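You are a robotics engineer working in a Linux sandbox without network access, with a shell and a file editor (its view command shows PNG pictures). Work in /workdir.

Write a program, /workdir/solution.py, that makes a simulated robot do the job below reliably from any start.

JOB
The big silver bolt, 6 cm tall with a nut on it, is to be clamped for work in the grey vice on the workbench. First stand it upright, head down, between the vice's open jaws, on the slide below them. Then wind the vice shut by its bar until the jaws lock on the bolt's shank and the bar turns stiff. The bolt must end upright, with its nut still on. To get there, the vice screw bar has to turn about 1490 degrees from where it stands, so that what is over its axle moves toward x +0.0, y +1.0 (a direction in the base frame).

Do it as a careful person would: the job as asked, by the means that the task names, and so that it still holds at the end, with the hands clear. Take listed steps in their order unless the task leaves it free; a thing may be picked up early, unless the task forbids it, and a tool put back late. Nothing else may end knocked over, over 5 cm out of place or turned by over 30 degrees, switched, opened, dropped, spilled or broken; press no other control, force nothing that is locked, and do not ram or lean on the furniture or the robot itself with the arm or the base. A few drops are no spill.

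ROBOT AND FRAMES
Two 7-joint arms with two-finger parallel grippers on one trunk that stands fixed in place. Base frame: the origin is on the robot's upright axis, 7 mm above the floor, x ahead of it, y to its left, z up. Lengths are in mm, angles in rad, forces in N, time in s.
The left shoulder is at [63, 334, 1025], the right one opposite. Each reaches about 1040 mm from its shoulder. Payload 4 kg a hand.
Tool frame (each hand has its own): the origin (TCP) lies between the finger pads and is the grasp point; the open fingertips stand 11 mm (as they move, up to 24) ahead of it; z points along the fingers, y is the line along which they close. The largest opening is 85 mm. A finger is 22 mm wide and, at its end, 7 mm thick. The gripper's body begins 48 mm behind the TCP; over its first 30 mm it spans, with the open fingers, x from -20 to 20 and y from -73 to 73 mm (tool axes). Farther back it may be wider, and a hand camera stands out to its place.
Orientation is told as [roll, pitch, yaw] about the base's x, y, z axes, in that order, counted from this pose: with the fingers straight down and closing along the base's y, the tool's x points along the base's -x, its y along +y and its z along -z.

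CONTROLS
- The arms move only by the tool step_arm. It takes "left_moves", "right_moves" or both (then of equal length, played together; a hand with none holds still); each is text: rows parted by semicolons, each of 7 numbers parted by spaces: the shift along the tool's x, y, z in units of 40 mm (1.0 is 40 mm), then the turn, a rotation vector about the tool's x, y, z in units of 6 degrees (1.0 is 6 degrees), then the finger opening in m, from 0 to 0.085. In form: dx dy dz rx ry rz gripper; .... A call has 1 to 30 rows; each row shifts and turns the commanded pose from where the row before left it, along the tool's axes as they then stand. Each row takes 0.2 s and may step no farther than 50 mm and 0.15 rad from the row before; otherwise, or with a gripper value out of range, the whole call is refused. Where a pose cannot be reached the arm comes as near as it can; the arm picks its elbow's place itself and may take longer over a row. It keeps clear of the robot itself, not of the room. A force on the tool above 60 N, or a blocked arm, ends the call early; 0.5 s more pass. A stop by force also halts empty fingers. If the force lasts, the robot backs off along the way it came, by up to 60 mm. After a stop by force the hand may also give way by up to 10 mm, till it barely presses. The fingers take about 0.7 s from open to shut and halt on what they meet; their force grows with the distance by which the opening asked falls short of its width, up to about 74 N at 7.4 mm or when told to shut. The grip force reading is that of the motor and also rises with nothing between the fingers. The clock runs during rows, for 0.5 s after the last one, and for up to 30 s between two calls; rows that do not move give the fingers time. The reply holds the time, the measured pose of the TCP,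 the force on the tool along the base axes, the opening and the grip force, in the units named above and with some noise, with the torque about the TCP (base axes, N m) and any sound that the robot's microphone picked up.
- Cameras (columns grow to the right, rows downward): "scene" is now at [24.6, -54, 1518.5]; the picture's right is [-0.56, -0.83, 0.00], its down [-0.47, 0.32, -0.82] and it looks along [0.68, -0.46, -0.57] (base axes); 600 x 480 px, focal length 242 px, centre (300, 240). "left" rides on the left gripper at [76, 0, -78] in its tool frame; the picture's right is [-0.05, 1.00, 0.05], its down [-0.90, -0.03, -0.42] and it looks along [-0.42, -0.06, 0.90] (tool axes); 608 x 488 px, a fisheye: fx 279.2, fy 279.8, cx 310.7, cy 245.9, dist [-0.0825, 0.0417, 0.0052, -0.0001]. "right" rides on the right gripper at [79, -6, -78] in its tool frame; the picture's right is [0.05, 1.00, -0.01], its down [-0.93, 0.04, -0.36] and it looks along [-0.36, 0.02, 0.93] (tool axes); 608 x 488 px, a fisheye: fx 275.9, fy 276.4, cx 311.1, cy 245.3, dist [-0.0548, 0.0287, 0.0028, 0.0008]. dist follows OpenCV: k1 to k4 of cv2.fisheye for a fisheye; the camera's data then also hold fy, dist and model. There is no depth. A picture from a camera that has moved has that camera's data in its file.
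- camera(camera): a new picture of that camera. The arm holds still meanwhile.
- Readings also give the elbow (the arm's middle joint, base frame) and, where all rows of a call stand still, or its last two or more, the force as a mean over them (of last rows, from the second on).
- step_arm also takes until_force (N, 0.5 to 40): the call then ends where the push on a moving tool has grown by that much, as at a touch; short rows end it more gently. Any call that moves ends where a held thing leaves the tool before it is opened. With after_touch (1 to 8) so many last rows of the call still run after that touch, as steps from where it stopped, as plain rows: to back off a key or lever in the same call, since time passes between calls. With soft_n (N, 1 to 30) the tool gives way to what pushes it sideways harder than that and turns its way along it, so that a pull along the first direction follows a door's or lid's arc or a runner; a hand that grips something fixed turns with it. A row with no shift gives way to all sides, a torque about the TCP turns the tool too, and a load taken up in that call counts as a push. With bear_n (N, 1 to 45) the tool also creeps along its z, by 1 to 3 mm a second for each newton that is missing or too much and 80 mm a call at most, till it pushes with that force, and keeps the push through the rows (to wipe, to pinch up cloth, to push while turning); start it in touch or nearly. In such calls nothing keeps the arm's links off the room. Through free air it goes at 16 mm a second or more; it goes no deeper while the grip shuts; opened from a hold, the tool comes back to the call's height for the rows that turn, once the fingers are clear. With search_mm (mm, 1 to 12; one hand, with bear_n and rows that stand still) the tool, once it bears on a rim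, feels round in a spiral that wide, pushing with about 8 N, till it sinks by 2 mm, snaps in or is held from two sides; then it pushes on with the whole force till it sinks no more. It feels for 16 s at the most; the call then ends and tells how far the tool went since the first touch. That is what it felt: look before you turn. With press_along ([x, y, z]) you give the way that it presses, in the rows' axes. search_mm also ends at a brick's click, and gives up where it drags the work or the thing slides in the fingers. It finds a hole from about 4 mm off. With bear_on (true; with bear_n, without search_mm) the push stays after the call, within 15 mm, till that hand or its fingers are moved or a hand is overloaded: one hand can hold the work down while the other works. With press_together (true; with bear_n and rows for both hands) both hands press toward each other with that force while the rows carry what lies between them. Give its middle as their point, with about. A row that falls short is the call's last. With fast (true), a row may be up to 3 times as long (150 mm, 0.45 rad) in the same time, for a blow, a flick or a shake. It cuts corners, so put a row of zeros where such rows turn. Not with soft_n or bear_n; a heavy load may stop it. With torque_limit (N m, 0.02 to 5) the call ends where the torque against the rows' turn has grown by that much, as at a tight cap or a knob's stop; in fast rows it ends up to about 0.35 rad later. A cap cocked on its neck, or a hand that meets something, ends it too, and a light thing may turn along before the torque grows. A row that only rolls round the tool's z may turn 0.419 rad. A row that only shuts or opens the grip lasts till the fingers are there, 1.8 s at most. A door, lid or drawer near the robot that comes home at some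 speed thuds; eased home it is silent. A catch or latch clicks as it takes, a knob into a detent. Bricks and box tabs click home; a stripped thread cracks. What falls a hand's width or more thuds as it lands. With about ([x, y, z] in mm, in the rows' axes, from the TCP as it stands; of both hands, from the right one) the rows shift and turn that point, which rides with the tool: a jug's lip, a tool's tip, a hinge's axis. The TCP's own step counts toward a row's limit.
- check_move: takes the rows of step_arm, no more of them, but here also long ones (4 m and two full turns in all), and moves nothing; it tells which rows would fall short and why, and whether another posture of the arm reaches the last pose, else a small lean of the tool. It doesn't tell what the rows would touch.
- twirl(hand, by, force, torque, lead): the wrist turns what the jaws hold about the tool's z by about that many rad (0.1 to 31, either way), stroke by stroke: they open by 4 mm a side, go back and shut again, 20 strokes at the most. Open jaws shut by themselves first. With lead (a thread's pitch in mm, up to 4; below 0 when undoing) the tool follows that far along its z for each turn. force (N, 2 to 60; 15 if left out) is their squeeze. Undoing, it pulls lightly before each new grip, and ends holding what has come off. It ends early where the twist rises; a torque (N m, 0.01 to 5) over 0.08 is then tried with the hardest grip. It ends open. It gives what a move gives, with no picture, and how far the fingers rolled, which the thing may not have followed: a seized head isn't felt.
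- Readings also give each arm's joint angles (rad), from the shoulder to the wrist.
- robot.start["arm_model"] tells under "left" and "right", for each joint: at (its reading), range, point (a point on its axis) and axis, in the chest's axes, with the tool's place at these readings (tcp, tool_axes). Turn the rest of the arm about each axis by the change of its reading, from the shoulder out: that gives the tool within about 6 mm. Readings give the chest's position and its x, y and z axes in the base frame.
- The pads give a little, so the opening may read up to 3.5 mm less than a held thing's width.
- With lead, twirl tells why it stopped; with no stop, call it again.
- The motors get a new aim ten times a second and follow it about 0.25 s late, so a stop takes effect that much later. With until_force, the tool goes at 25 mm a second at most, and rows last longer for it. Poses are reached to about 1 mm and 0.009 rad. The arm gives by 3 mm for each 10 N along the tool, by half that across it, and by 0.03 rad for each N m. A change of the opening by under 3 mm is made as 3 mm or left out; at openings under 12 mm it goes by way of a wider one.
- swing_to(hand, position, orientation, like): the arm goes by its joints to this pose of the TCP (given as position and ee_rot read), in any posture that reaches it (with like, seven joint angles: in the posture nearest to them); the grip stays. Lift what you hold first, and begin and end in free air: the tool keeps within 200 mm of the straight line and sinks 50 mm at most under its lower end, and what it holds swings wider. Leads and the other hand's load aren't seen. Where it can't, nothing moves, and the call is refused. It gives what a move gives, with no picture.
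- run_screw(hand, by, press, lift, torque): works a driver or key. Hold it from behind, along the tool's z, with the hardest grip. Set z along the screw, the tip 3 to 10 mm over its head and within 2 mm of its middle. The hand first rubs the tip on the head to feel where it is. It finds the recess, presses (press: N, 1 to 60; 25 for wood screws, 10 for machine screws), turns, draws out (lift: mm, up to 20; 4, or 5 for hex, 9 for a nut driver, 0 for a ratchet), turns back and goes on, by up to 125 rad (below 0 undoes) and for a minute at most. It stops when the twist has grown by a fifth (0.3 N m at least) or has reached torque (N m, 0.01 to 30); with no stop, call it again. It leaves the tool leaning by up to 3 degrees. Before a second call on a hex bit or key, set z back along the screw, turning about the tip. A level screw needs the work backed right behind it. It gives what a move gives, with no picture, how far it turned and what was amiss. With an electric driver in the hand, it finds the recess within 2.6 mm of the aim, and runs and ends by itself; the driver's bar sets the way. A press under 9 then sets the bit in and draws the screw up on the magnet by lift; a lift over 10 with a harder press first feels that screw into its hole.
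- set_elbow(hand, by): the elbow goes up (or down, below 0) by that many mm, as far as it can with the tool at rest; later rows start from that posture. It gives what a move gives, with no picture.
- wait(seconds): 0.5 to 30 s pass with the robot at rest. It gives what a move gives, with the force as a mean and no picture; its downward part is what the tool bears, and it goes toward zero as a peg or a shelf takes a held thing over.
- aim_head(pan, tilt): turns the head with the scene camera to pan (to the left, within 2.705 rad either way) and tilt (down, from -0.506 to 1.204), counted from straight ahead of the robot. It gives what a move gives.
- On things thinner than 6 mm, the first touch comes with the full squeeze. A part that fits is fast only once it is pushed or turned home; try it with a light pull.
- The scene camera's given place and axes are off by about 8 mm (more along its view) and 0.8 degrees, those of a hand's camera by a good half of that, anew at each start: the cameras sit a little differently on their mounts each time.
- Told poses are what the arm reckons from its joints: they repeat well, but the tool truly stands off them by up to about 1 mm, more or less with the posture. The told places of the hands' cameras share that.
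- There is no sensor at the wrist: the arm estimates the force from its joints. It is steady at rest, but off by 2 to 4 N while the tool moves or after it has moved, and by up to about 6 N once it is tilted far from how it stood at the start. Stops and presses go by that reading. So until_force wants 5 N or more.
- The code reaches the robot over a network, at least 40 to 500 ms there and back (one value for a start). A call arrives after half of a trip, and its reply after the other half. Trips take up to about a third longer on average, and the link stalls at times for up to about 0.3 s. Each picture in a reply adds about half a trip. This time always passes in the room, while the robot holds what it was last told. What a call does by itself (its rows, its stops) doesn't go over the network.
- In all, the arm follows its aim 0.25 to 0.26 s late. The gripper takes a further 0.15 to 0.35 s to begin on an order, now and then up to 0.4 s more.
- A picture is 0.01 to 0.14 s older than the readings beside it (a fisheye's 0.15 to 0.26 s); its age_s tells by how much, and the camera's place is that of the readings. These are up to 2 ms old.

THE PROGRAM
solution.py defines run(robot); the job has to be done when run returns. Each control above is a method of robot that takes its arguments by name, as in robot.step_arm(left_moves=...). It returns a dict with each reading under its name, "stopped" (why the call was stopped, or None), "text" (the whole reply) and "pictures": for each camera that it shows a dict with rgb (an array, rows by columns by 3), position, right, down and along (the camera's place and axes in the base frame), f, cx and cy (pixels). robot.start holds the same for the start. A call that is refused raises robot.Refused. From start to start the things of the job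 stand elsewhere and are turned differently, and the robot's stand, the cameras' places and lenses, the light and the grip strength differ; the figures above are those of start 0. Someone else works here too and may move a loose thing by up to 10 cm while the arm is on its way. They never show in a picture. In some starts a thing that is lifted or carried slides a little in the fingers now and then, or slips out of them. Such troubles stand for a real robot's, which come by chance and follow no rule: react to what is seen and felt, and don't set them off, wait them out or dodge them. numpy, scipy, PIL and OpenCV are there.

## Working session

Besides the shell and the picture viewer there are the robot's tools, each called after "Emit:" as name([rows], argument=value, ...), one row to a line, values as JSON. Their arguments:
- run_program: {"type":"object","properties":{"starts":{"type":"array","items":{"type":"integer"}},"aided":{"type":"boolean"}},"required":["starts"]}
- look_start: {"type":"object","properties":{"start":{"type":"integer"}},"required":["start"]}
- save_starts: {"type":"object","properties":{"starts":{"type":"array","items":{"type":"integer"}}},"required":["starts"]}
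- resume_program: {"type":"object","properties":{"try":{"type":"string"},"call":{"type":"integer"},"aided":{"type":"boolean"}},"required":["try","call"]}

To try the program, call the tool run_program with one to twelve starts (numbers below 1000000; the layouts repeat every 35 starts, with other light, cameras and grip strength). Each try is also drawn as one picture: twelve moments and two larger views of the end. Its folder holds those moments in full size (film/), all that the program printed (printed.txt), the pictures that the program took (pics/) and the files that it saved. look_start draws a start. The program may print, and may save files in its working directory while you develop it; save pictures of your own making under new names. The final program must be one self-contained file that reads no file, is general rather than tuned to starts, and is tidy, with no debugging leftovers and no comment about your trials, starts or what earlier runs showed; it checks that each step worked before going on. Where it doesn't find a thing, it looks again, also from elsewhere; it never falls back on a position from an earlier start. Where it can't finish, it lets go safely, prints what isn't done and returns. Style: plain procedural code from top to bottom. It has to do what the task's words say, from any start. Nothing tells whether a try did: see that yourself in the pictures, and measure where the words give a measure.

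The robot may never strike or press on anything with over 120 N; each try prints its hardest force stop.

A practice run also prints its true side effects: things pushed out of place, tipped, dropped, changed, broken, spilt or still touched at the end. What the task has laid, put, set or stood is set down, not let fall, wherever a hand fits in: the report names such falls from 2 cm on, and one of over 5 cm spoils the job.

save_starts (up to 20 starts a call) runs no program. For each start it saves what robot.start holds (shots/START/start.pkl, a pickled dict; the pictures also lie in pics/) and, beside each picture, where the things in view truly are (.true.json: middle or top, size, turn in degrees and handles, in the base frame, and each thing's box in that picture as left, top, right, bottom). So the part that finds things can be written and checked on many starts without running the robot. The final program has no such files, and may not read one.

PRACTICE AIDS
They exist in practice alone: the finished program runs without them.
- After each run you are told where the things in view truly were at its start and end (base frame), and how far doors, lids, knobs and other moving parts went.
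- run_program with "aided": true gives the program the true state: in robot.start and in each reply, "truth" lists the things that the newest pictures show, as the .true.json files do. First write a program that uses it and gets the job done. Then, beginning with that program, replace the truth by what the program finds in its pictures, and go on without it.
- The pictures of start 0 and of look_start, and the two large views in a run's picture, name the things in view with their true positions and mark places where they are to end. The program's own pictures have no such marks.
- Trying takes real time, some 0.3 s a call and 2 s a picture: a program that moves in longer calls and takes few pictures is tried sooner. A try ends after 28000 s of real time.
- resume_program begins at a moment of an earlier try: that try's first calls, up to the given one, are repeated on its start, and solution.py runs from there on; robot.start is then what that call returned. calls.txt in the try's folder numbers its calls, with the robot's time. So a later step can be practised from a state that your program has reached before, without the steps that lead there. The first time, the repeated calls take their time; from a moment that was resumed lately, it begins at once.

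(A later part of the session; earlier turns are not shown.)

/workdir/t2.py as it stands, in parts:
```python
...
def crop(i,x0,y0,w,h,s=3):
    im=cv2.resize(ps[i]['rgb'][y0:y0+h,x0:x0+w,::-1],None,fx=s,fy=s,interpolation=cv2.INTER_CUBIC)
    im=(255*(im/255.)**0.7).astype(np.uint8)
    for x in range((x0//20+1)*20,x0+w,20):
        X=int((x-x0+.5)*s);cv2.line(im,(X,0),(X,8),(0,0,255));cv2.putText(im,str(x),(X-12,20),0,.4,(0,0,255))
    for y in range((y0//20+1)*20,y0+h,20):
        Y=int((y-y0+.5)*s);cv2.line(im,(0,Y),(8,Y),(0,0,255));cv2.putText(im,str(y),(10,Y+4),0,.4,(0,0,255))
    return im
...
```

```bash
cd /workdir && sed -n 780,1274p solution.py
```

```text
            spot = [0, 0, NUT_TOP + 5.5 + PAD_HALF * math.sin(lean) + 8 * math.cos(lean)]
            ways.append((0, SHANK, spot, frame @ tool_axes(side, lean)))
        return ways
    for side, lean, roll in np.radians(grid((-17, 0, 17), range(25, 106, 10), (0, 180))):
        spot = [0, 0, NUT_TOP + 5.5 + PAD_HALF * math.sin(lean)]
        ways.append((0, SHANK, spot, frame @ tool_axes(side, lean, roll)))
    for lean, roll in np.radians(grid(range(80, 151, 10), (0, 180))):
        spot = [0, 0, NUT_TOP - 7 - 8 * math.cos(lean)]
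        ways.append((0.2, NUT_WIDTH, spot, frame @ tool_axes(0, lean, roll)))
    for side, roll in np.radians(grid(range(-60, 61, 15), (-90, 90))):
        spot = [0, 8 * math.sin(side), BOLT_HEIGHT / 2]
        ways.append((0.8, BOLT_HEIGHT, spot, frame @ tool_axes(side, math.pi / 2, roll)))
    return ways


def bench_grips(vice, bolt):
    """Grips (cost, width, pose) on a bolt on the bench, as deep as the bench allows."""
    middle, frame = bolt_frame(vice, bolt)
    grips = []
    for cost, width, spot, axes in ways_to_hold(frame, bolt[4] > 0):
        place = middle + frame @ (spot - SHANK_MIDDLE * UP) - finger_reach(width) * axes[:, 2]
        lowest = min(swept_points(vice, [(place, axes)], opening)[:, 2].min() for opening in (width, width + 16))
        depth = min((lowest - BENCH_Z - 2.5) / -axes[2, 2], 10)
        if depth + PAD_HALF * abs(axes[2, 0] / axes[2, 2]) > 2.5:
            grips.append((cost + 5 * abs(axes[2, 1]), width, (place + depth * axes[:, 2], axes)))
    return grips


def plan_shift(job, bolt, goals):
    """How to take the bolt from the bench and leave it there again in one of the goals, each a pose and its cost."""
    middle, frame = bolt_frame(job.vice, bolt)
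    grips, reachable, plans = bench_grips(job.vice, bolt), [], []
    for hand in HANDS if grips else ():
        ways_in = [[(place + 110 * UP - 70 * axes[:, 2] + 30 * unit(shoulder(job, hand) - middle), axes),
                    (place - 50 * axes[:, 2], axes), (place, axes)] for _, _, (place, axes) in grips]
        rooms = least_room(job, hand, ways_in)
        reachable += [(hand, way_in, *grip) for way_in, grip, room in zip(ways_in, grips, rooms) if room > JOINT_ROOM]
    for goal, goal_cost in goals:
        goal_middle, goal_frame = bolt_frame(job.vice, goal)
        change, track = goal_frame @ frame.T, np.linspace(bolt[:3], goal[:3], 8)
        rise = next((h for h in (45, 80, 120) if clearance(track + h * UP, vice_blocks(job.vice.gap)) > 45), 170)
        for hand, way_in, grip_cost, width, (place, axes) in reachable:
            seat = goal_middle + change @ (place - middle), change @ axes
            leans = np.arccos(-0.999 * np.array([axes[2, 2], seat[1][2, 2]]))
            if leans[1] < 1.33:
                cost = grip_cost + goal_cost + 0.15 * angle_between(axes, seat[1])
                cost += leans ** 2 @ [0.8, 0.5] + (leans[1] > 1.21)
                raised, over = (place + rise * UP, axes), (seat[0] + rise * UP, seat[1])
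                plans.append(SimpleNamespace(hand=hand, width=width, opening=width + 16, cost=cost, way_in=way_in,
                                             lift=[raised], carry=between(raised, over, 6), seat=seat))
    return best_plan(job, plans)


def lying_pose(spot, heading, height=LYING_HEIGHT):
    return np.array([spot[0], spot[1], BENCH_Z + height, heading, math.pi / 2])


def plan_onto_bench(job, bolt, views):
    """How to stand the bolt on a bare spot near the vice, or else to lay it the better way round for that."""
    if bolt[4]:
        bolt = lying_pose(bolt, bolt[3], max(bolt[2] - BENCH_Z, LYING_HEIGHT))
    spots = bare_spots(views, job.vice, bolt)
    spots = spots[clearance(spots[:, None], np.vstack([vice_blocks(job.vice.gap), job.bottle])) > 45]
    if not len(spots):
        return None
    spots = spots[peaks(spots, -np.linalg.norm(spots[:, :2] - HANDY_SPOT, axis=1), 80, 3)]
    upright = [[(np.array([*(spot + SHANK_MIDDLE * UP), heading, 0]), math.dist(spot[:2], HANDY_SPOT) / 300)
                for heading in RIM] for spot in spots]
    goals = sum(upright, [])
    plan = plan_shift(job, bolt, goals)
    for spot, on_spot, good_enough in zip(spots, upright, (1.9, 3.2, 3.2)):
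        if not bolt[4] or plan and plan.cost < good_enough:
            break
        sequels = [plan_shift(job, lying_pose(spot, heading), on_spot) for heading in RIM]
        costs = np.array([1 + 0.7 * sequel.cost if sequel else math.inf for sequel in sequels])
        for heading in RIM:
            still_to_turn = np.arccos(np.cos(RIM - heading))
            goals.append((lying_pose(spot, heading, LYING_HEIGHT + 5), min(costs + 2 * still_to_turn)))
        plan = plan_shift(job, bolt, goals)
    return plan


def ways_to_push(job, bolt):
    """Rows of cost, spot and direction: pushes that slide or turn a lying bolt to where it is easier to grip."""
    def body(pose):
        return pose[:3] + level(pose[3]) * grid([-30, -12, 6])

    nut, _, tip = body(bolt)
    pushes = [(nut, way, lying_pose(bolt[:3] + 55 * way, bolt[3])) for way in level(np.radians(range(0, 360, 30)))]
    for sign, angle in grid((-1, 1), (1.2, 1.6, 2.0)):
        heading = bolt[3] + 0.9 * sign
        pushes.append((tip, level(bolt[3] + angle * sign), lying_pose(nut + 30 * level(heading), heading)))
    things = np.vstack([vice_blocks(job.vice.gap), job.bottle, job.brush[:, None] - grid([17, 0]) * UP])
    ways = []
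    for spot, way, after in pushes:
        room = clearance(np.linspace(body(bolt), body(after), 4), things)
        if room.min() > max(min(room[0], NUT_RADIUS) - 1, 1) and body(after)[:, 0].min() > BENCH_EDGE + 40:
            sequel, distance = plan_shift(job, after, [(after, 0)]), math.dist(after[:2], HANDY_SPOT)
            if sequel or distance < math.dist(bolt[:2], HANDY_SPOT) - 20:
                ways.append((min(sequel.cost if sequel else 5, 5) + distance / 100 + 30 / room[-1], spot, way))
    return ways


def plan_nudge(job, bolt):
    """How to push a lying bolt with shut fingers, which come down beside it."""
    vice, plans = job.vice, []
    body = from_vice(vice, bolt[:3] + level(bolt[3]) * grid([-30, -12, 6]))
    for (cost, spot, way), height in itertools.product(ways_to_push(job, bolt), (4, 17)):
        tips = from_vice(vice, [*spot[:2], BENCH_Z + height] + way * grid([-25, -35, -50, -65, 35]))
        for hand, (side, lean, roll) in itertools.product(HANDS, NUDGE_TURNS):
            axes = tool_axes(bearing(tips[0] - shoulder(job, hand)) + side, lean, roll)
            places = tips + PAD_HALF * math.sin(lean) * UP - FINGERTIP * axes[:, 2]
            beside = clearance((body - places[:-1, None]) @ axes, hand_blocks(0)) > NUT_RADIUS + 3
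            if beside.any():
                way_in = [(places[beside.argmax()] + rise * UP, axes) for rise in (100, 40, 0)]
                push = between(way_in[-1], (places[-1], axes), 4)
                plans.append(SimpleNamespace(hand=hand, width=0, opening=0, cost=cost + lean + height / 20,
                                             way_in=way_in, lift=[], carry=push, seat=push[-1]))
    return best_plan(job, plans)


def next_plan(job, bolt, views):
    """What to do next with the bolt: stand it in the vice, stand it up on the bench, or push it clear."""
    if not bolt[4]:
        return plan_into_vice(job, bolt) or plan_onto_bench(job, bolt, views)
    print("The bolt lies on its side and has to be stood up first.")
    plan = plan_onto_bench(job, bolt, views)
    if plan and plan.cost < LAST_RESORT:
        return plan
    choices = [plan, plan_nudge(job, lying_pose(bolt, bolt[3]))]
    return min(filter(None, choices), key=lambda choice: choice.cost, default=None)


def stroke_poses(vice, gap, lean, begin):
    """One half turn with shut fingers: the way down beside the bar, and the arc that sweeps it over the top."""
    axes = tool_axes(vice.yaw, lean)
    angles = np.radians(np.linspace(begin, 103, 24))
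    ahead = np.interp(angles, [0, 1.2], [16 * math.tan(lean), 0])
    arc = np.column_stack([BAR_X - gap + ahead, BAR_REACH * np.sin(angles) - 20,
                           SCREW_Z + BAR_REACH * np.cos(angles) - 16])
    beside = arc[0] - [0, 9, 0]
    tips = [[beside[0], beside[1], JAW_TOP + 25], beside, *arc]
    poses = [(tip - FINGERTIP * axes[:, 2], axes) for tip in from_vice(vice, tips)]
    return poses[:2], poses[2:]


def plan_strokes(job):
    """The hand and lean for winding that leave the joints the most room."""
    options = []
    for hand, lean in itertools.product(HANDS, np.radians([15, 20, 25, 30, 35])):
        paths = [sum(stroke_poses(job.vice, gap, lean, -90), []) for gap in (job.vice.gap, SHANK - 3)]
        room = least_room(job, hand, paths).min()
        if room > 0.02:
            options.append((0.5 * abs(lean - 0.35) - min(room, 0.3) - 0.1 * (hand == job.hand), hand, lean))
    return min(options)[1:] if options else None


# ---------------------------------------------------------------- getting about and looking

def lift_clear(job, hand):
    place = job.aim[hand][0]
    return move(job, hand, place + UP * max(0, shoulder(job, hand)[2] + 165 - place[2]))


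def rest_pose(job, hand):
    """High in front of the shoulder, from where the hand's camera overlooks the bench."""
    home = shoulder(job, hand)
    return home + [320, 0, 215], tool_axes(-0.3 * np.sign(home[1]), 0.8)


def stow(job, hand):
    """Raise a hand from its rest, out of the other arm's way."""
    move(job, hand, shoulder(job, hand) + [380, 0, 520], tool_axes(0, 1.1))


def free_room(job, poses):
    body = swept_points(job.vice, poses, WIDE_OPEN)
    return min(clearance(body, obstacles(job)), clearance(body, job.bottle) / 2)


def drawn_back(job, pose):
    """The pose, then the same ever farther up and toward the shoulder, as far as the arm can do that."""
    place, axes = pose
    homeward = unit((shoulder(job, job.hand) - place) * [1, 1, 0])
    places = place + np.array([[30, 50], [0, 130], [130, 80], [200, 170]]) @ [homeward, UP]
    poses = [pose]
    for farther, room in zip(places, postures(job, job.hand, places, axes)[1]):
        poses.append((farther, axes) if room > 0 else poses[-1])
    return poses


def travel(job, goal):
    """Take the empty working hand through free air: in a straight line, else by its joints, drawn back if need be."""
    hand, start, awkward = job.hand, job.aim[job.hand], []
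    drift = job.now[hand + "_joint angles"] - postures(job, hand, *start)[0]
    at_ends = free_room(job, [start, goal])
    for first, last in zip(drawn_back(job, start), drawn_back(job, goal)):
        ends = postures(job, hand, [first[0], last[0]], [first[1], last[1]])[0]
        places, axes = forward(job, hand, np.linspace(ends[0] + drift, ends[1], 12))[:2]
        line = np.linspace(first[0], last[0], 12)
        straight = [first, *zip(line[1:-1], axes[1:-1]), last, goal]
        joints, room = postures(job, hand, line, axes)
        clear = room.min() > 0 and free_room(job, straight) > min(20, at_ends - 3)
        smooth = joints[:, 1].min() > 0.03 and np.abs(drift).max() < 1.1 and np.abs(np.diff(joints, axis=0)).max() < 0.8
        if clear and smooth and room.min() > 0.03:
            if follow_or_return(job, hand, straight):
                return True
        elif clear:
            awkward.append(straight)
        if free_room(job, zip(places, axes)) > min(40, at_ends + 10):
            if follow(job, hand, [first]) and swing(job, hand, *last) and follow(job, hand, [goal]):
                return True
    return bool(awkward) and follow_or_return(job, hand, awkward[-1])


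def park(job):
    if travel(job, rest_pose(job, job.hand)):
        stow(job, job.hand)
    else:
        lift_clear(job, job.hand)


def tour(job, target, distances, steepness=0.0):
    """Views of a point of the vice's frame, taken with the working hand."""
    job.grip[job.hand] = WIDE_OPEN
    return [look(job, job.hand) for pose in viewpoints(job, from_vice(job.vice, target), distances, steepness)
            if travel(job, pose)]


def survey(job, hand):
    """Make this the working hand; measure its camera's mount, and with that the vice. None if that fails."""
    if job.hand is None:
        stow(job, "left" if hand == "right" else "right")
    else:
        park(job)
        move(job, hand, *rest_pose(job, hand))
    job.hand = hand
    views = tour(job, [10, 0, JAW_TOP + 5], (400, 200, 330, 210, 330, 250))
    mount = find_mount(views)
    if mount is None:
        return None
    job.mount[hand] = mount
    for view in views:
        view.place, view.axes = mounted(view, mount)
    vice = fit_vice(views, np.array([*job.vice.origin, job.vice.yaw])) or fit_vice(views, vice_candidates(views)[0])
    if vice is None:
        return None
    job.vice = vice
    return views


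def find_vice(job):
    """Find and measure the vice; the close views of it, or None."""
    overview = [look(job, camera) for camera in ("scene", *HANDS)]
    for pans in ((), (-0.9, 0.0, 0.9)):
        for pan in pans:
            job.now = job.robot.aim_head(pan=pan, tilt=0.8)
            overview.append(look(job, "scene"))
        for pose in vice_candidates(overview)[:2]:
            job.vice = SimpleNamespace(origin=pose[:3], yaw=pose[3], gap=60.0)
            job.bottle = bottle_blocks(overview, job.vice)
            behind = from_vice(job.vice, [120, 0, 0])
            views = survey(job, min(HANDS, key=lambda hand: math.dist(shoulder(job, hand), behind)))
            if views:
                job.bottle = bottle_blocks(overview + views, job.vice)
                return views
    return None


def find_bolt(job, spots):
    """Look at each spot of the bench in turn, and more closely at what may be the bolt. Its pose and the views."""
    spots, visited = list(spots), []
    while spots and len(visited) < 10:
        spot = np.array(spots.pop(0)[:2])
        if all(math.dist(spot, other) > 40 for other in visited):
            visited.append(spot)
            views = tour(job, [*spot, BENCH_Z + 25], (250, 290, 270, 310))
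            found = bolt_candidates(views, job.vice, spot, 220) if len(views) > 1 else []
            if found and found[0][1] > 0.25 and math.dist(found[0][0][:2], spot) < 90:
                return found[0][0], views
            spots[:0] = [pose for pose, support in found[:2] if support > 0.2]
    return None, []


def bolt_between_jaws(job):
    """The pose of the bolt if it stands upright on the slide, else None."""
    views = tour(job, [-job.vice.gap / 2, 0, BOLT_HEIGHT], (165, 175, 185), 0.85)
    return find_tip(views, job.vice) if views else None, views


# ---------------------------------------------------------------- standing the bolt in the vice

def holds_bolt(job):
    return job.grip[job.hand] == 0 and job.now[job.hand + "_opening"] > SHANK - 5


def still_there(job, bolt):
    seen, likeness = fit_bolt([look(job, job.hand)], job.vice, bolt)
    return likeness > 0.15 and math.dist(seen[:2], bolt[:2]) < 5


def take_bolt(job, plan, bolt):
    """Close the fingers on the bolt. False if it has been moved, something is in the way, or the grip is wrong."""
    hand = job.hand
    high, short, around = plan.way_in
    stands_free = not bolt[4] and bolt[2] < 0
    job.grip[hand] = plan.opening
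    if not travel(job, high):
        job.failed_grips.append(around)
        return False
    for pose in (short, around):
        if not follow(job, hand, [pose], until_force=10):
            job.failed_grips.append(around)
            break
        if stands_free and not still_there(job, bolt):
            break
    else:
        if set_grip(job, hand, 0) < plan.width + 3 and holds_bolt(job):
            return True
        job.failed_grips.append(around)
        set_grip(job, hand, plan.opening)
    follow(job, hand, [short, high] if job.aim[hand][0][2] < short[0][2] else [high], step=15)
    return False


def set_down(job, seat):
    """Lower the held bolt till it bears on something at about the height of its seat."""
    hand = job.hand
    place, axes = seat
    move(job, hand, place + 6 * UP, axes, until_force=8)
    for _ in range(4):
        before = job.aim[hand][0][2]
        if not holds_bolt(job) or move(job, hand, place - 20 * UP, axes, step=1.5, until_force=6):
            return False
        if before - job.aim[hand][0][2] < 2:
            break
    return holds_bolt(job) and job.aim[hand][0][2] < place[2] + 28


def let_go(job, opening):
    """Open the fingers and draw them up to above the jaws' level."""
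    hand = job.hand
    set_grip(job, hand, opening)
    place = job.aim[hand][0]
    rise = max(0, JAW_TOP + 65 - to_vice(job.vice, place)[2])
    follow(job, hand, [(place + min(rise, 40) * UP, job.aim[hand][1])], step=10)
    move(job, hand, place + rise * UP)


def transfer(job, plan):
    """Carry the held bolt to its seat and leave it there. False if it got away or could not be seated."""
    hand = job.hand
    carried = follow(job, hand, plan.lift, step=[18, 18, 5]) and holds_bolt(job) \
        and follow(job, hand, plan.carry, step=18)
    seated = carried and holds_bolt(job) and set_down(job, plan.seat)
    if not holds_bolt(job):
        print("The bolt slipped out of the fingers.")
    elif not seated:
        print("The bolt could not be set down, so it is put back.")
        follow(job, hand, (plan.carry[::-1] if carried else []) + plan.lift[::-1], step=15)
        set_down(job, plan.way_in[-1])
    let_go(job, plan.opening)
    return seated


def nudge(job, plan):
    """Push the bolt along the bench, once only from the same place."""
    job.grip[job.hand] = 0
    job.failed_grips.append(plan.way_in[-1])
    if travel(job, plan.way_in[0]):
        follow(job, job.hand, plan.way_in[1:] + plan.carry, until_force=10)
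        let_go(job, 0)


def stand_bolt(job, views):
    """Stand the bolt between the jaws. Returns what went wrong, or None."""
    spots = [pose for pose, _ in bolt_candidates(views, job.vice, [200, 0], 330)[:3]]
    elsewhere = list(grid([170, 380], [-120, 80, -330])) + [[50, -200], [50, 130]]
    bolt = None
    for _ in range(40):
        if bolt is None:
            bolt, views = find_bolt(job, spots + elsewhere)
        if bolt is None:
            return "the bolt is not to be found on the bench"
        job.brush = brush_points(views, job.vice)
        plan = next_plan(job, bolt, views)
        if plan is None:
            on_slide = bolt[2] > 0
            return None if on_slide else "the bolt is where neither hand can take it"
        spots, target, bolt = [bolt], bolt, None
        job.switch_cost = SWITCH_COST if plan.hand == job.hand else 10 * job.switch_cost
        if plan.hand != job.hand:
            if not survey(job, plan.hand):
                return "the other hand could not make out the vice"
        elif plan.opening == 0:
            nudge(job, plan)
        elif take_bolt(job, plan, target):
            seated = transfer(job, plan)
            under_hand = to_vice(job.vice, job.aim[job.hand][0])
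            spots, job.failed_grips = [under_hand], []
            if math.hypot(*under_hand[:2]) < 120:
                bolt, views = bolt_between_jaws(job)
                if seated and bolt is not None and abs(bolt[1]) < 9:
                    return None
    return "the bolt could not be stood between the jaws"


# ---------------------------------------------------------------- winding

def sweep(job, arc):
    """Push the bar along the arc, anew after each stop for as long as it yields. False if it doesn't get through."""
    hand, first = job.hand, 0
    for _ in range(6):
        before = job.aim[hand][0]
        if follow(job, hand, arc[first:], until_force=15):
            return True
        if first and math.dist(before, job.aim[hand][0]) < 3:
            break
        first = nearest_pose(job, hand, arc[:-1]) + 1
    return False


def wind_shut(job):
    """Turn the bar by half turns until it is stiff. Returns what went wrong, or None."""
    choice = plan_strokes(job)
    if choice is None:
        return "the bar is out of reach"
    hand, lean = choice
    if hand != job.hand and not survey(job, hand):
        return "the winding hand could not make out the vice"
    vice, begin = job.vice, -90
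    job.grip[hand] = 0
    if not travel(job, stroke_poses(vice, vice.gap, lean, begin)[0][0]):
        return "the hand could not get to the bar"
    for _ in range(math.ceil((vice.gap - SHANK) / (SCREW_LEAD / 2)) + 6):
        down, arc = stroke_poses(vice, vice.gap, lean, begin)
        there = (follow(job, hand, down[:1]) or travel(job, down[0])) and follow(job, hand, down[1:], until_force=15)
        swept = there and sweep(job, arc)
        stiff = there and bool(job.now["stopped"])
        x, y, z = to_vice(vice, job.aim[hand][0])
        top = to_vice(vice, down[0][0])[2]
        way_up = from_vice(vice, [[x, y - 3, z + 10], [x, y - 3, top], [x, 0, top]])
        follow(job, hand, [(place, down[0][1]) for place in way_up])
        gap, support = measure_gap([look(job, hand)], vice, vice.gap + np.arange(-5.5, 1.6, 0.25))
        vice.gap = gap if support > 0.2 else vice.gap - swept * SCREW_LEAD / 2
        if stiff and vice.gap < SHANK + 0.8:
            return None
        begin = -66 if swept else -90
    return "the bar did not turn stiff with the jaws on the shank"


# ---------------------------------------------------------------- the job

def do_job(job):
    """Returns what is left undone, or None."""
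    for hand in HANDS:
        lift_clear(job, hand)
    for hand in sorted(HANDS, key=lambda hand: -job.aim[hand][0][1] * shoulder(job, hand)[1]):
        swing(job, hand, *rest_pose(job, hand))
    views = find_vice(job)
    if views is None:
        return "the vice was not found, so the bolt is not clamped"
    trouble = stand_bolt(job, views)
    if trouble:
        return trouble + "; it is not in the vice, and the vice is not wound shut"
    trouble = wind_shut(job)
    if trouble:
        return trouble + "; the bolt is in the vice, but not clamped"
    if bolt_between_jaws(job)[0] is None:
        return "the vice is wound tight, but the bolt is not seen upright in it"
    return None


def withdraw(job):
    """Leave the bolt, if it is still held, on what lies under it, and take the hand away."""
    if holds_bolt(job):
        move(job, job.hand, job.aim[job.hand][0] - 200 * UP, step=5, until_force=6)
        let_go(job, job.now[job.hand + "_opening"] + 16)
    park(job)


def run(robot):
    job = SimpleNamespace(robot=robot, now=robot.start, hand=None, vice=None, bottle=None, brush=None,
                          failed_grips=[], switch_cost=SWITCH_COST, mount={}, aim={}, lens={},
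                          grip=dict.fromkeys(HANDS, WIDE_OPEN))
    for hand in HANDS:
        place, axes = job.aim[hand] = measured_pose(job, hand)
        job.lens[hand] = (robot.start["pictures"][hand]["position"] - place) @ axes
    try:
        trouble = do_job(job)
    except robot.Refused as refusal:
        trouble = f"the robot refused a move ({refusal}), so the bolt may not be clamped"
    if job.hand:
        withdraw(job)
    print(f"Not done: {trouble}." if trouble else "Done: the bolt stands clamped in the vice.")
```

```bash
cd /workdir && grep -n "Refused as why" -A3 src/*.py; grep -n "for again, and stood up" src/*.py; cat f.sh
```

```text
src/20_arm.py:115:    except job.robot.Refused as why:
src/20_arm.py-116-        print("refused", why)  #DBG
src/20_arm.py-117-        return False
src/20_arm.py-118-    return take_reply(job, hand, reply, place, axes)
src/10_base.py:5:for again, and stood up if it has tipped. The shut fingers then sweep the bar round until it is stiff.
cat src/[1-8]*.py | grep -v '#DBG' | python -c "import sys; open('solution.py','w').write(sys.stdin.read().rstrip()+'\n')"
```

```bash
cd /workdir && python - <<'E'
import re
p='src/20_arm.py'; s=open(p).read()
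s=s.replace('    except job.robot.Refused as why:\n        print("refused", why)  #DBG\n','    except job.robot.Refused:\n'); open(p,'w').write(s)
p='src/10_base.py'; s=open(p).read()
s=s.replace('''for again, and stood up if it has tipped. The shut fingers then sweep the bar round until it is stiff.
''','''for again, stood up if it has tipped, and pushed clear first if it lies against something.
The shut fingers then sweep the bar round until it is stiff.
'''); open(p,'w').write(s)
E
sh f.sh; head -9 solution.py; python -m pyflakes solution.py 2>&1 | head; python -c "import ast;ast.parse(open('solution.py').read())"; grep -c DBG solution.py; cp solution.py final_032.py; python -c "
for s in [1418,1425,1461,1497,1533,1569,1605,1641,1677,1713,1749,1773]: print(s,s%35,end='; ')"
```

```text
"""Stand the big bolt, head down, between the vice's jaws and wind the vice shut on it.

The vice and the bolt are found by fitting their outlines to several pictures from a hand's camera.
The bolt is carried by its shank and set down by touch; if it has been moved or gets away, it is looked
for again, stood up if it has tipped, and pushed clear first if it lies against something.
The shut fingers then sweep the bar round until it is stiff.
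Lengths are in mm and angles in rad. A hand's pose is (place, axes) in the base frame.
"""
import itertools
python3.13: No module named pyflakes
0
1418 18; 1425 25; 1461 26; 1497 27; 1533 28; 1569 29; 1605 30; 1641 31; 1677 32; 1713 33; 1749 34; 1773 23; 
```

Emit:
run_program(starts=[1418,1425,1461,1497,1533,1569,1605,1641,1677,1713,1749,1773])

```text
start 1418: the program ran to its end; ended at 392 s after 141 calls; force stops 0; side effects: none; picture: runs/032_start1418/film.png
truly, at the start (base frame, mm): axle bolt middle [623.0, 150.0, 890.0], turned -165.0 degrees; vice jaws top [434.0, 45.0, 922.0], turned -39.0 degrees; vice screw bar middle [375.0, -28.0, 906.0], turned to 2280.0 degrees (shut 0.0, open 200.0); vice jaw middle [436.0, 47.0, 923.0], slid to 38.0 (shut 0.0, open 80.0); axle nut middle [623.0, 150.0, 877.0], turned -165.0 degrees; grease brush middle [763.0, 80.0, 869.0], turned 53.0 degrees; shop rag middle [672.0, 381.0, 862.0], its own corners [[536.0, 345.0, 861.0], [711.0, 251.0, 863.0], [805.0, 420.0, 862.0], [638.0, 516.0, 862.0]], 100% lying open
truly, at the end (base frame, mm): axle bolt middle [441.0, 53.0, 952.0], turned -174.0 degrees; vice screw bar middle [391.0, -8.0, 906.0], turned to 702.2 degrees (shut 0.0, open 200.0)
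truly, parts that move: vice screw bar turns from 0 (shut) to 200 (open) degrees: 2280 at the start, 702.2 to 2280 on the way, 702.2 at the end; vice jaw slides from 0 (shut) to 80 (open) mm: 38 at the start, 11.7 to 38 on the way, 11.7 at the end; spray bottle trigger turns from 0 (shut) to 20 (open) degrees: -0 at the start, -0 to -0 on the way, -0 at the end; cleaner power switch turns from -9 (shut) to 9 (open) degrees: -9 at the start, -9 to -9 on the way, -9 at the end; cleaner start button slides from 0 (shut) to 2 (open) mm: -0 at the start, -0 to -0 on the way, -0 at the end
Done: the bolt stands clamped in the vice.

start 1425: the program ran to its end; ended at 410 s after 142 calls; force stops 0; side effects: none; picture: runs/032_start1425/film.png
truly, at the start (base frame, mm): axle bolt middle [375.0, 763.0, 883.0], turned 87.0 degrees; vice jaws top [374.0, 536.0, 915.0], turned 5.0 degrees; vice screw bar middle [383.0, 442.0, 899.0], turned to 2280.0 degrees (shut 0.0, open 200.0); vice jaw middle [373.0, 539.0, 916.0], slid to 38.0 (shut 0.0, open 80.0); grease brush middle [508.0, 653.0, 862.0], turned 100.0 degrees; axle nut middle [375.0, 763.0, 870.0], turned 87.0 degrees; spray bottle trigger middle [574.0, 829.0, 1078.0], turned to -0.0 degrees (shut 0.0, open 20.0); spray bottle middle [581.0, 865.0, 988.0], turned 78.0 degrees; scouring pad middle [720.0, 698.0, 858.0]; shop rag middle [309.0, 942.0, 855.0], its own corners [[237.0, 822.0, 854.0], [428.0, 878.0, 856.0], [377.0, 1063.0, 855.0], [190.0, 1015.0, 855.0]], 100% lying open; grease tin middle [708.0, 878.0, 873.0], turned 52.0 degrees
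truly, at the end (base frame, mm): axle bolt middle [372.0, 547.0, 945.0], turned 80.0 degrees; vice jaws top [374.0, 536.0, 915.0], turned 5.0 degrees; vice screw bar middle [380.0, 468.0, 899.0], turned to 701.6 degrees (shut 0.0, open 200.0)
truly, parts that move: vice screw bar turns from 0 (shut) to 200 (open) degrees: 2280 at the start, 701.6 to 2280 on the way, 701.6 at the end; vice jaw slides from 0 (shut) to 80 (open) mm: 38 at the start, 11.7 to 38 on the way, 11.7 at the end; spray bottle trigger turns from 0 (shut) to 20 (open) degrees: -0 at the start, -0 to -0 on the way, -0 at the end; cleaner power switch turns from -9 (shut) to 9 (open) degrees: -9 at the start, -9 to -9 on the way, -9 at the end; cleaner start button slides from 0 (shut) to 2 (open) mm: -0 at the start, -0 to -0 on the way, -0 at the end
Done: the bolt stands clamped in the vice.

start 1461: the program ran to its end; ended at 718 s after 247 calls; force stops 0; side effects: none; picture: runs/032_start1461/film.png
truly, at the start (base frame, mm): axle bolt middle [715.0, 47.0, 887.0], turned -23.0 degrees; vice jaws top [521.0, -50.0, 919.0], turned -48.0 degrees; vice screw bar middle [452.0, -114.0, 903.0], turned to 2280.0 degrees (shut 0.0, open 200.0); vice jaw middle [524.0, -48.0, 920.0], slid to 38.0 (shut 0.0, open 80.0)
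truly, at the end (base frame, mm): axle bolt middle [531.0, -44.0, 949.0], turned -93.0 degrees; vice screw bar middle [471.0, -96.0, 903.0], turned to 702.6 degrees (shut 0.0, open 200.0)
truly, parts that move: vice screw bar turns from 0 (shut) to 200 (open) degrees: 2280 at the start, 702.6 to 2280 on the way, 702.6 at the end; vice jaw slides from 0 (shut) to 80 (open) mm: 38 at the start, 11.7 to 38 on the way, 11.7 at the end; spray bottle trigger turns from 0 (shut) to 20 (open) degrees: -0 at the start, -0 to -0 on the way, -0 at the end; cleaner power switch turns from -9 (shut) to 9 (open) degrees: -9 at the start, -9 to -9 on the way, -9 at the end; cleaner start button slides from 0 (shut) to 2 (open) mm: -0 at the start, -0 to -0 on the way, -0 at the end; cleaner timer dial turns from 0 (shut) to 180 (open) degrees: 0 at the start, 0 to 0 on the way, 0 at the end
The bolt slipped out of the fingers.
The bolt lies on its side and has to be stood up first.
The bolt lies on its side and has to be stood up first.
The bolt slipped out of the fingers.
The bolt lies on its side and has to be stood up first.
Done: the bolt stands clamped in the vice.

start 1497: the program ran to its end; ended at 440 s after 165 calls; force stops 0; side effects: none; picture: runs/032_start1497/film.png
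truly, at the start (base frame, mm): axle bolt middle [731.0, 83.0, 885.0], turned 39.0 degrees; vice screw bar middle [437.0, -91.0, 901.0], turned to 2280.0 degrees (shut 0.0, open 200.0); pivot plate card middle [488.0, 764.0, 955.0], turned -77.0 degrees; link rod card middle [392.0, 829.0, 955.0], turned -47.0 degrees; ink pad middle [677.0, 642.0, 961.0], turned -40.0 degrees; top tool cabinet drawer middle [457.0, 797.0, 867.0], slid to 0.0 (shut 0.0, open 375.0); rubber stamp middle [753.0, 696.0, 994.0], turned -30.0 degrees; vice jaw middle [502.0, -19.0, 917.0], slid to 38.0 (shut 0.0, open 80.0); second tool cabinet drawer middle [457.0, 797.0, 774.0], slid to 0.0 (shut 0.0, open 375.0); third tool cabinet drawer middle [457.0, 797.0, 680.0], slid to 0.0 (shut 0.0, open 375.0)
truly, at the end (base frame, mm): axle bolt middle [508.0, -13.0, 947.0], turned 63.0 degrees; vice jaws top [500.0, -21.0, 917.0], turned -42.0 degrees; vice screw bar middle [455.0, -72.0, 901.0], turned to 702.3 degrees (shut 0.0, open 200.0)
truly, parts that move: vice screw bar turns from 0 (shut) to 200 (open) degrees: 2280 at the start, 702.3 to 2280 on the way, 702.3 at the end; top tool cabinet drawer slides from 0 (shut) to 375 (open) mm: 0 at the start, 0 to 0 on the way, 0 at the end; vice jaw slides from 0 (shut) to 80 (open) mm: 38 at the start, 11.7 to 38 on the way, 11.7 at the end; second tool cabinet drawer slides from 0 (shut) to 375 (open) mm: 0 at the start, 0 to 0 on the way, 0 at the end; third tool cabinet drawer slides from 0 (shut) to 375 (open) mm: 0 at the start, 0 to 0 on the way, 0 at the end; spray bottle trigger turns from 0 (shut) to 20 (open) degrees: -0 at the start, -0 to -0 on the way, -0 at the end; cleaner power switch turns from -9 (shut) to 9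 (open) degrees: -9 at the start, -9 to -9 on the way, -9 at the end; cleaner start button slides from 0 (shut) to 2 (open) mm: -0 at the start, -0 to -0 on the way, -0 at the end
Done: the bolt stands clamped in the vice.

start 1533: the program ran to its end; ended at 429 s after 163 calls; force stops 0; side effects: none; picture: runs/032_start1533/film.png
truly, at the start (base frame, mm): axle bolt middle [707.0, 27.0, 881.0], turned 164.0 degrees; vice jaws top [489.0, -41.0, 913.0], turned -48.0 degrees; vice screw bar middle [419.0, -104.0, 897.0], turned to 2280.0 degrees (shut 0.0, open 200.0); vice jaw middle [491.0, -39.0, 913.0], slid to 38.0 (shut 0.0, open 80.0); axle nut middle [707.0, 27.0, 867.0], turned 164.0 degrees
truly, at the end (base frame, mm): axle bolt middle [497.0, -33.0, 943.0], turned 177.0 degrees; vice jaws top [489.0, -41.0, 913.0], turned -48.0 degrees; vice screw bar middle [438.0, -86.0, 897.0], turned to 702.4 degrees (shut 0.0, open 200.0)
truly, parts that move: vice screw bar turns from 0 (shut) to 200 (open) degrees: 2280 at the start, 702.4 to 2280 on the way, 702.4 at the end; vice jaw slides from 0 (shut) to 80 (open) mm: 38 at the start, 11.7 to 38 on the way, 11.7 at the end; spray bottle trigger turns from 0 (shut) to 20 (open) degrees: -0 at the start, -0 to -0 on the way, -0 at the end; cleaner power switch turns from -9 (shut) to 9 (open) degrees: -9 at the start, -9 to -9 on the way, -9 at the end; cleaner start button slides from 0 (shut) to 2 (open) mm: -0 at the start, -0 to -0 on the way, -0 at the end; cleaner timer dial turns from 0 (shut) to 180 (open) degrees: 0 at the start, 0 to 0 on the way, 0 at the end
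Done: the bolt stands clamped in the vice.

start 1569: the program ran to its end; ended at 474 s after 177 calls; force stops 0; side effects: none; picture: runs/032_start1569/film.png
truly, at the start (base frame, mm): axle bolt middle [720.0, -134.0, 893.0], turned -35.0 degrees; vice jaws top [660.0, 40.0, 925.0], turned -131.0 degrees; vice screw bar middle [589.0, 102.0, 909.0], turned to 2280.0 degrees (shut 0.0, open 200.0); parts scale tare button middle [454.0, -563.0, 882.0], slid to -0.0 (shut 0.0, open 2.0); parts scale middle [505.0, -651.0, 872.0], turned 178.0 degrees; vice jaw middle [663.0, 38.0, 925.0], slid to 38.0 (shut 0.0, open 80.0); scouring pad middle [520.0, -316.0, 868.0]; cleaner timer dial middle [684.0, -606.0, 926.0], turned to 0.0 degrees (shut 0.0, open 180.0)
truly, at the end (base frame, mm): axle bolt middle [667.0, 31.0, 955.0], turned -56.0 degrees; vice jaws top [660.0, 40.0, 925.0], turned -131.0 degrees; vice screw bar middle [609.0, 85.0, 909.0], turned to 702.9 degrees (shut 0.0, open 200.0)
truly, parts that move: vice screw bar turns from 0 (shut) to 200 (open) degrees: 2280 at the start, 702.9 to 2280 on the way, 702.9 at the end; parts scale tare button slides from 0 (shut) to 2 (open) mm: -0 at the start, -0 to -0 on the way, -0 at the end; vice jaw slides from 0 (shut) to 80 (open) mm: 38 at the start, 11.7 to 38 on the way, 11.7 at the end; cleaner timer dial turns from 0 (shut) to 180 (open) degrees: 0 at the start, 0 to 0 on the way, 0 at the end; spray bottle trigger turns from 0 (shut) to 20 (open) degrees: -0 at the start, -0 to -0 on the way, -0 at the end; cleaner power switch turns from -9 (shut) to 9 (open) degrees: -9 at the start, -9 to -9 on the way, -9 at the end; cleaner start button slides from 0 (shut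) to 2 (open) mm: -0 at the start, -0 to -0 on the way, -0 at the end
Done: the bolt stands clamped in the vice.

start 1605: the program ran to its end; ended at 487 s after 164 calls; force stops 0; side effects: none; picture: runs/032_start1605/film.png
truly, at the start (base frame, mm): axle bolt middle [553.0, -129.0, 896.0], turned -125.0 degrees; vice jaws top [492.0, 41.0, 928.0], turned -129.0 degrees; vice screw bar middle [418.0, 99.0, 912.0], turned to 2280.0 degrees (shut 0.0, open 200.0); axle nut middle [553.0, -129.0, 882.0], turned -125.0 degrees; grease brush middle [529.0, -206.0, 874.0], turned 6.0 degrees; vice jaw middle [494.0, 39.0, 928.0], slid to 38.0 (shut 0.0, open 80.0); scouring pad middle [367.0, -321.0, 871.0]; spray bottle trigger middle [771.0, -361.0, 1091.0], turned to -0.0 degrees (shut 0.0, open 20.0); spray bottle middle [742.0, -384.0, 1001.0], turned -141.0 degrees; grease tin middle [541.0, -521.0, 886.0], turned -128.0 degrees; cleaner power switch middle [625.0, -520.0, 926.0], turned to -9.0 degrees (shut -9.0, open 9.0)
truly, at the end (base frame, mm): axle bolt middle [500.0, 33.0, 958.0], turned -144.0 degrees; vice screw bar middle [439.0, 83.0, 912.0], turned to 702.6 degrees (shut 0.0, open 200.0)
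truly, parts that move: vice screw bar turns from 0 (shut) to 200 (open) degrees: 2280 at the start, 702.6 to 2280 on the way, 702.6 at the end; vice jaw slides from 0 (shut) to 80 (open) mm: 38 at the start, 11.7 to 38 on the way, 11.7 at the end; spray bottle trigger turns from 0 (shut) to 20 (open) degrees: -0 at the start, -0 to -0 on the way, -0 at the end; cleaner power switch turns from -9 (shut) to 9 (open) degrees: -9 at the start, -9 to -9 on the way, -9 at the end; cleaner timer dial turns from 0 (shut) to 180 (open) degrees: 0 at the start, 0 to 0 on the way, 0 at the end; cleaner start button slides from 0 (shut) to 2 (open) mm: -0 at the start, -0 to -0 on the way, -0 at the end; cleaner lid turns from 0 (shut) to 105 (open) degrees: -0 at the start, -0 to -0 on the way, -0 at the end
The bolt slipped out of the fingers.
Done: the bolt stands clamped in the vice.

start 1641: the program ran to its end; ended at 399 s after 141 calls; force stops 0; side effects: none; picture: runs/032_start1641/film.png
truly, at the start (base frame, mm): axle bolt middle [841.0, -105.0, 883.0], turned 93.0 degrees; vice screw bar middle [548.0, -15.0, 900.0], turned to 2280.0 degrees (shut 0.0, open 200.0); vice jaw middle [644.0, -27.0, 916.0], slid to 38.0 (shut 0.0, open 80.0); scouring pad middle [727.0, -399.0, 859.0]
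truly, at the end (base frame, mm): axle bolt middle [652.0, -28.0, 945.0], turned 68.0 degrees; vice screw bar middle [574.0, -18.0, 900.0], turned to 702.3 degrees (shut 0.0, open 200.0)
truly, parts that move: vice screw bar turns from 0 (shut) to 200 (open) degrees: 2280 at the start, 702.3 to 2280 on the way, 702.3 at the end; vice jaw slides from 0 (shut) to 80 (open) mm: 38 at the start, 11.7 to 38 on the way, 11.7 at the end; spray bottle trigger turns from 0 (shut) to 20 (open) degrees: -0 at the start, -0 to -0 on the way, -0 at the end; cleaner power switch turns from -9 (shut) to 9 (open) degrees: -9 at the start, -9 to -9 on the way, -9 at the end; cleaner start button slides from 0 (shut) to 2 (open) mm: -0 at the start, -0 to -0 on the way, -0 at the end; cleaner timer dial turns from 0 (shut) to 180 (open) degrees: 0 at the start, 0 to 0 on the way, 0 at the end; cleaner lid turns from 0 (shut) to 105 (open) degrees: -0 at the start, -0 to -0 on the way, -0 at the end
Done: the bolt stands clamped in the vice.

start 1677: the program ran to its end; ended at 396 s after 140 calls; force stops 0; side effects: none; picture: runs/032_start1677/film.png
truly, at the start (base frame, mm): axle bolt middle [644.0, -147.0, 894.0], turned 75.0 degrees; vice jaws top [473.0, 27.0, 926.0], turned -131.0 degrees; vice screw bar middle [403.0, 89.0, 910.0], turned to 2280.0 degrees (shut 0.0, open 200.0); vice jaw middle [476.0, 25.0, 926.0], slid to 38.0 (shut 0.0, open 80.0); spray bottle trigger middle [607.0, -341.0, 1089.0], turned to -0.0 degrees (shut 0.0, open 20.0); grease brush middle [483.0, -232.0, 872.0], turned -3.0 degrees; axle nut middle [644.0, -147.0, 881.0], turned 75.0 degrees; spray bottle middle [595.0, -376.0, 999.0], turned -109.0 degrees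; scouring pad middle [332.0, -329.0, 869.0]; grease tin middle [523.0, -489.0, 884.0], turned -102.0 degrees
truly, at the end (base frame, mm): axle bolt middle [482.0, 20.0, 956.0], turned 64.0 degrees; vice screw bar middle [422.0, 72.0, 910.0], turned to 702.6 degrees (shut 0.0, open 200.0)
truly, parts that move: vice screw bar turns from 0 (shut) to 200 (open) degrees: 2280 at the start, 702.6 to 2280 on the way, 702.6 at the end; vice jaw slides from 0 (shut) to 80 (open) mm: 38 at the start, 11.7 to 38 on the way, 11.7 at the end; spray bottle trigger turns from 0 (shut) to 20 (open) degrees: -0 at the start, -0 to -0 on the way, -0 at the end; cleaner power switch turns from -9 (shut) to 9 (open) degrees: -9 at the start, -9 to -9 on the way, -9 at the end; cleaner start button slides from 0 (shut) to 2 (open) mm: -0 at the start, -0 to -0 on the way, -0 at the end; cleaner lid turns from 0 (shut) to 105 (open) degrees: -0 at the start, -0 to -0 on the way, -0 at the end; cleaner timer dial turns from 0 (shut) to 180 (open) degrees: 0 at the start, 0 to 0 on the way, 0 at the end
Done: the bolt stands clamped in the vice.

start 1713: the program ran to its end; ended at 390 s after 147 calls; force stops 0; side effects: none; picture: runs/032_start1713/film.png
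truly, at the start (base frame, mm): axle bolt middle [525.0, -2.0, 889.0], turned 98.0 degrees; vice jaws top [369.0, 37.0, 921.0], turned -50.0 degrees; vice screw bar middle [297.0, -23.0, 905.0], turned to 2280.0 degrees (shut 0.0, open 200.0); vice jaw middle [371.0, 39.0, 922.0], slid to 38.0 (shut 0.0, open 80.0); axle nut middle [525.0, -2.0, 876.0], turned 98.0 degrees; scouring pad middle [698.0, -157.0, 864.0]; grease brush middle [668.0, -10.0, 868.0], turned 33.0 degrees
truly, at the end (base frame, mm): axle bolt middle [378.0, 44.0, 951.0], turned 85.0 degrees; vice screw bar middle [317.0, -6.0, 905.0], turned to 702.3 degrees (shut 0.0, open 200.0)
truly, parts that move: vice screw bar turns from 0 (shut) to 200 (open) degrees: 2280 at the start, 702.3 to 2280 on the way, 702.3 at the end; vice jaw slides from 0 (shut) to 80 (open) mm: 38 at the start, 11.7 to 38 on the way, 11.7 at the end; spray bottle trigger turns from 0 (shut) to 20 (open) degrees: -0 at the start, -0 to -0 on the way, -0 at the end; cleaner power switch turns from -9 (shut) to 9 (open) degrees: -9 at the start, -9 to -9 on the way, -9 at the end; cleaner start button slides from 0 (shut) to 2 (open) mm: -0 at the start, -0 to -0 on the way, -0 at the end
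Done: the bolt stands clamped in the vice.

start 1749: the program ran to its end; ended at 682 s after 250 calls; force stops 0; side effects: none; picture: runs/032_start1749/film.png
truly, at the start (base frame, mm): axle bolt middle [481.0, -142.0, 885.0], turned -28.0 degrees; vice jaws top [457.0, 37.0, 917.0], turned -129.0 degrees; vice screw bar middle [384.0, 97.0, 901.0], turned to 2280.0 degrees (shut 0.0, open 200.0); vice jaw middle [459.0, 36.0, 918.0], slid to 38.0 (shut 0.0, open 80.0); axle nut middle [481.0, -142.0, 872.0], turned -28.0 degrees; grease brush middle [474.0, -278.0, 864.0], turned -31.0 degrees; spray bottle trigger middle [668.0, -301.0, 1080.0], turned to -0.0 degrees (shut 0.0, open 20.0); scouring pad middle [329.0, -323.0, 860.0]
truly, at the end (base frame, mm): axle bolt middle [466.0, 31.0, 947.0], turned 126.0 degrees; vice screw bar middle [404.0, 80.0, 901.0], turned to 702.4 degrees (shut 0.0, open 200.0)
truly, parts that move: vice screw bar turns from 0 (shut) to 200 (open) degrees: 2280 at the start, 702.4 to 2280 on the way, 702.4 at the end; vice jaw slides from 0 (shut) to 80 (open) mm: 38 at the start, 11.7 to 38 on the way, 11.7 at the end; spray bottle trigger turns from 0 (shut) to 20 (open) degrees: -0 at the start, -0 to -0 on the way, -0 at the end; cleaner power switch turns from -9 (shut) to 9 (open) degrees: -9 at the start, -9 to -9 on the way, -9 at the end; cleaner lid turns from 0 (shut) to 105 (open) degrees: -0 at the start, -0 to -0 on the way, -0 at the end; cleaner start button slides from 0 (shut) to 2 (open) mm: -0 at the start, -0 to -0 on the way, -0 at the end; cleaner timer dial turns from 0 (shut) to 180 (open) degrees: 0 at the start, 0 to 0 on the way, 0 at the end
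The bolt slipped out of the fingers.
The bolt lies on its side and has to be stood up first.
The bolt slipped out of the fingers.
Done: the bolt stands clamped in the vice.

start 1773: the program ran to its end; ended at 446 s after 145 calls; force stops 0; side effects: none; picture: runs/032_start1773/film.png
truly, at the start (base frame, mm): axle bolt middle [550.0, -480.0, 895.0], turned 83.0 degrees; vice screw bar middle [388.0, -364.0, 911.0], turned to 2280.0 degrees (shut 0.0, open 200.0); vice jaw middle [485.0, -362.0, 927.0], slid to 38.0 (shut 0.0, open 80.0); axle nut middle [550.0, -480.0, 881.0], turned 83.0 degrees; grease brush middle [614.0, -555.0, 873.0], turned 20.0 degrees
truly, at the end (base frame, mm): axle bolt middle [493.0, -361.0, 957.0], turned 136.0 degrees; vice jaws top [482.0, -362.0, 927.0], turned -89.0 degrees; vice screw bar middle [414.0, -363.0, 911.0], turned to 702.0 degrees (shut 0.0, open 200.0)
truly, parts that move: vice screw bar turns from 0 (shut) to 200 (open) degrees: 2280 at the start, 702 to 2280 on the way, 702 at the end; vice jaw slides from 0 (shut) to 80 (open) mm: 38 at the start, 11.7 to 38 on the way, 11.7 at the end; spray bottle trigger turns from 0 (shut) to 20 (open) degrees: -0 at the start, -0 to -0 on the way, -0 at the end
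Done: the bolt stands clamped in the vice.
```

```bash
cd /workdir && ls runs/032_start1461/ runs/032_start1461/film; ls runs/032_start1461/pics | tail -8; python - <<'E'
import glob,re
from PIL import Image,ImageDraw
runs=sorted(glob.glob('runs/032_start*'))
W=Image.new('RGB',(4*400,3*330))
for i,r in enumerate(runs):
    p=sorted(glob.glob(r+'/pics/*.png'))[-2]
    im=Image.open(p).convert('RGB').crop((190,90,450,305)).resize((400,330),Image.LANCZOS)
    ImageDraw.Draw(im).text((4,4),r[-4:],fill=(255,255,0))
    W.paste(im,(i%4*400,i//4*330))
W.save('v/a.png')
E
```

```text
runs/032_start1461/:
calls.txt
film
film.png
pics
printed.txt
solution.py

runs/032_start1461/film:
00_0s.png
01_32s.png
02_55s.png
03_96s.png
04_129s.png
05_165s.png
06_219s.png
07_288s.png
08_376s.png
09_478s.png
10_603s.png
11_718s.png
275_right.json
275_right.png
278_right.json
278_right.png
281_right.json
281_right.png
284_right.json
284_right.png
```

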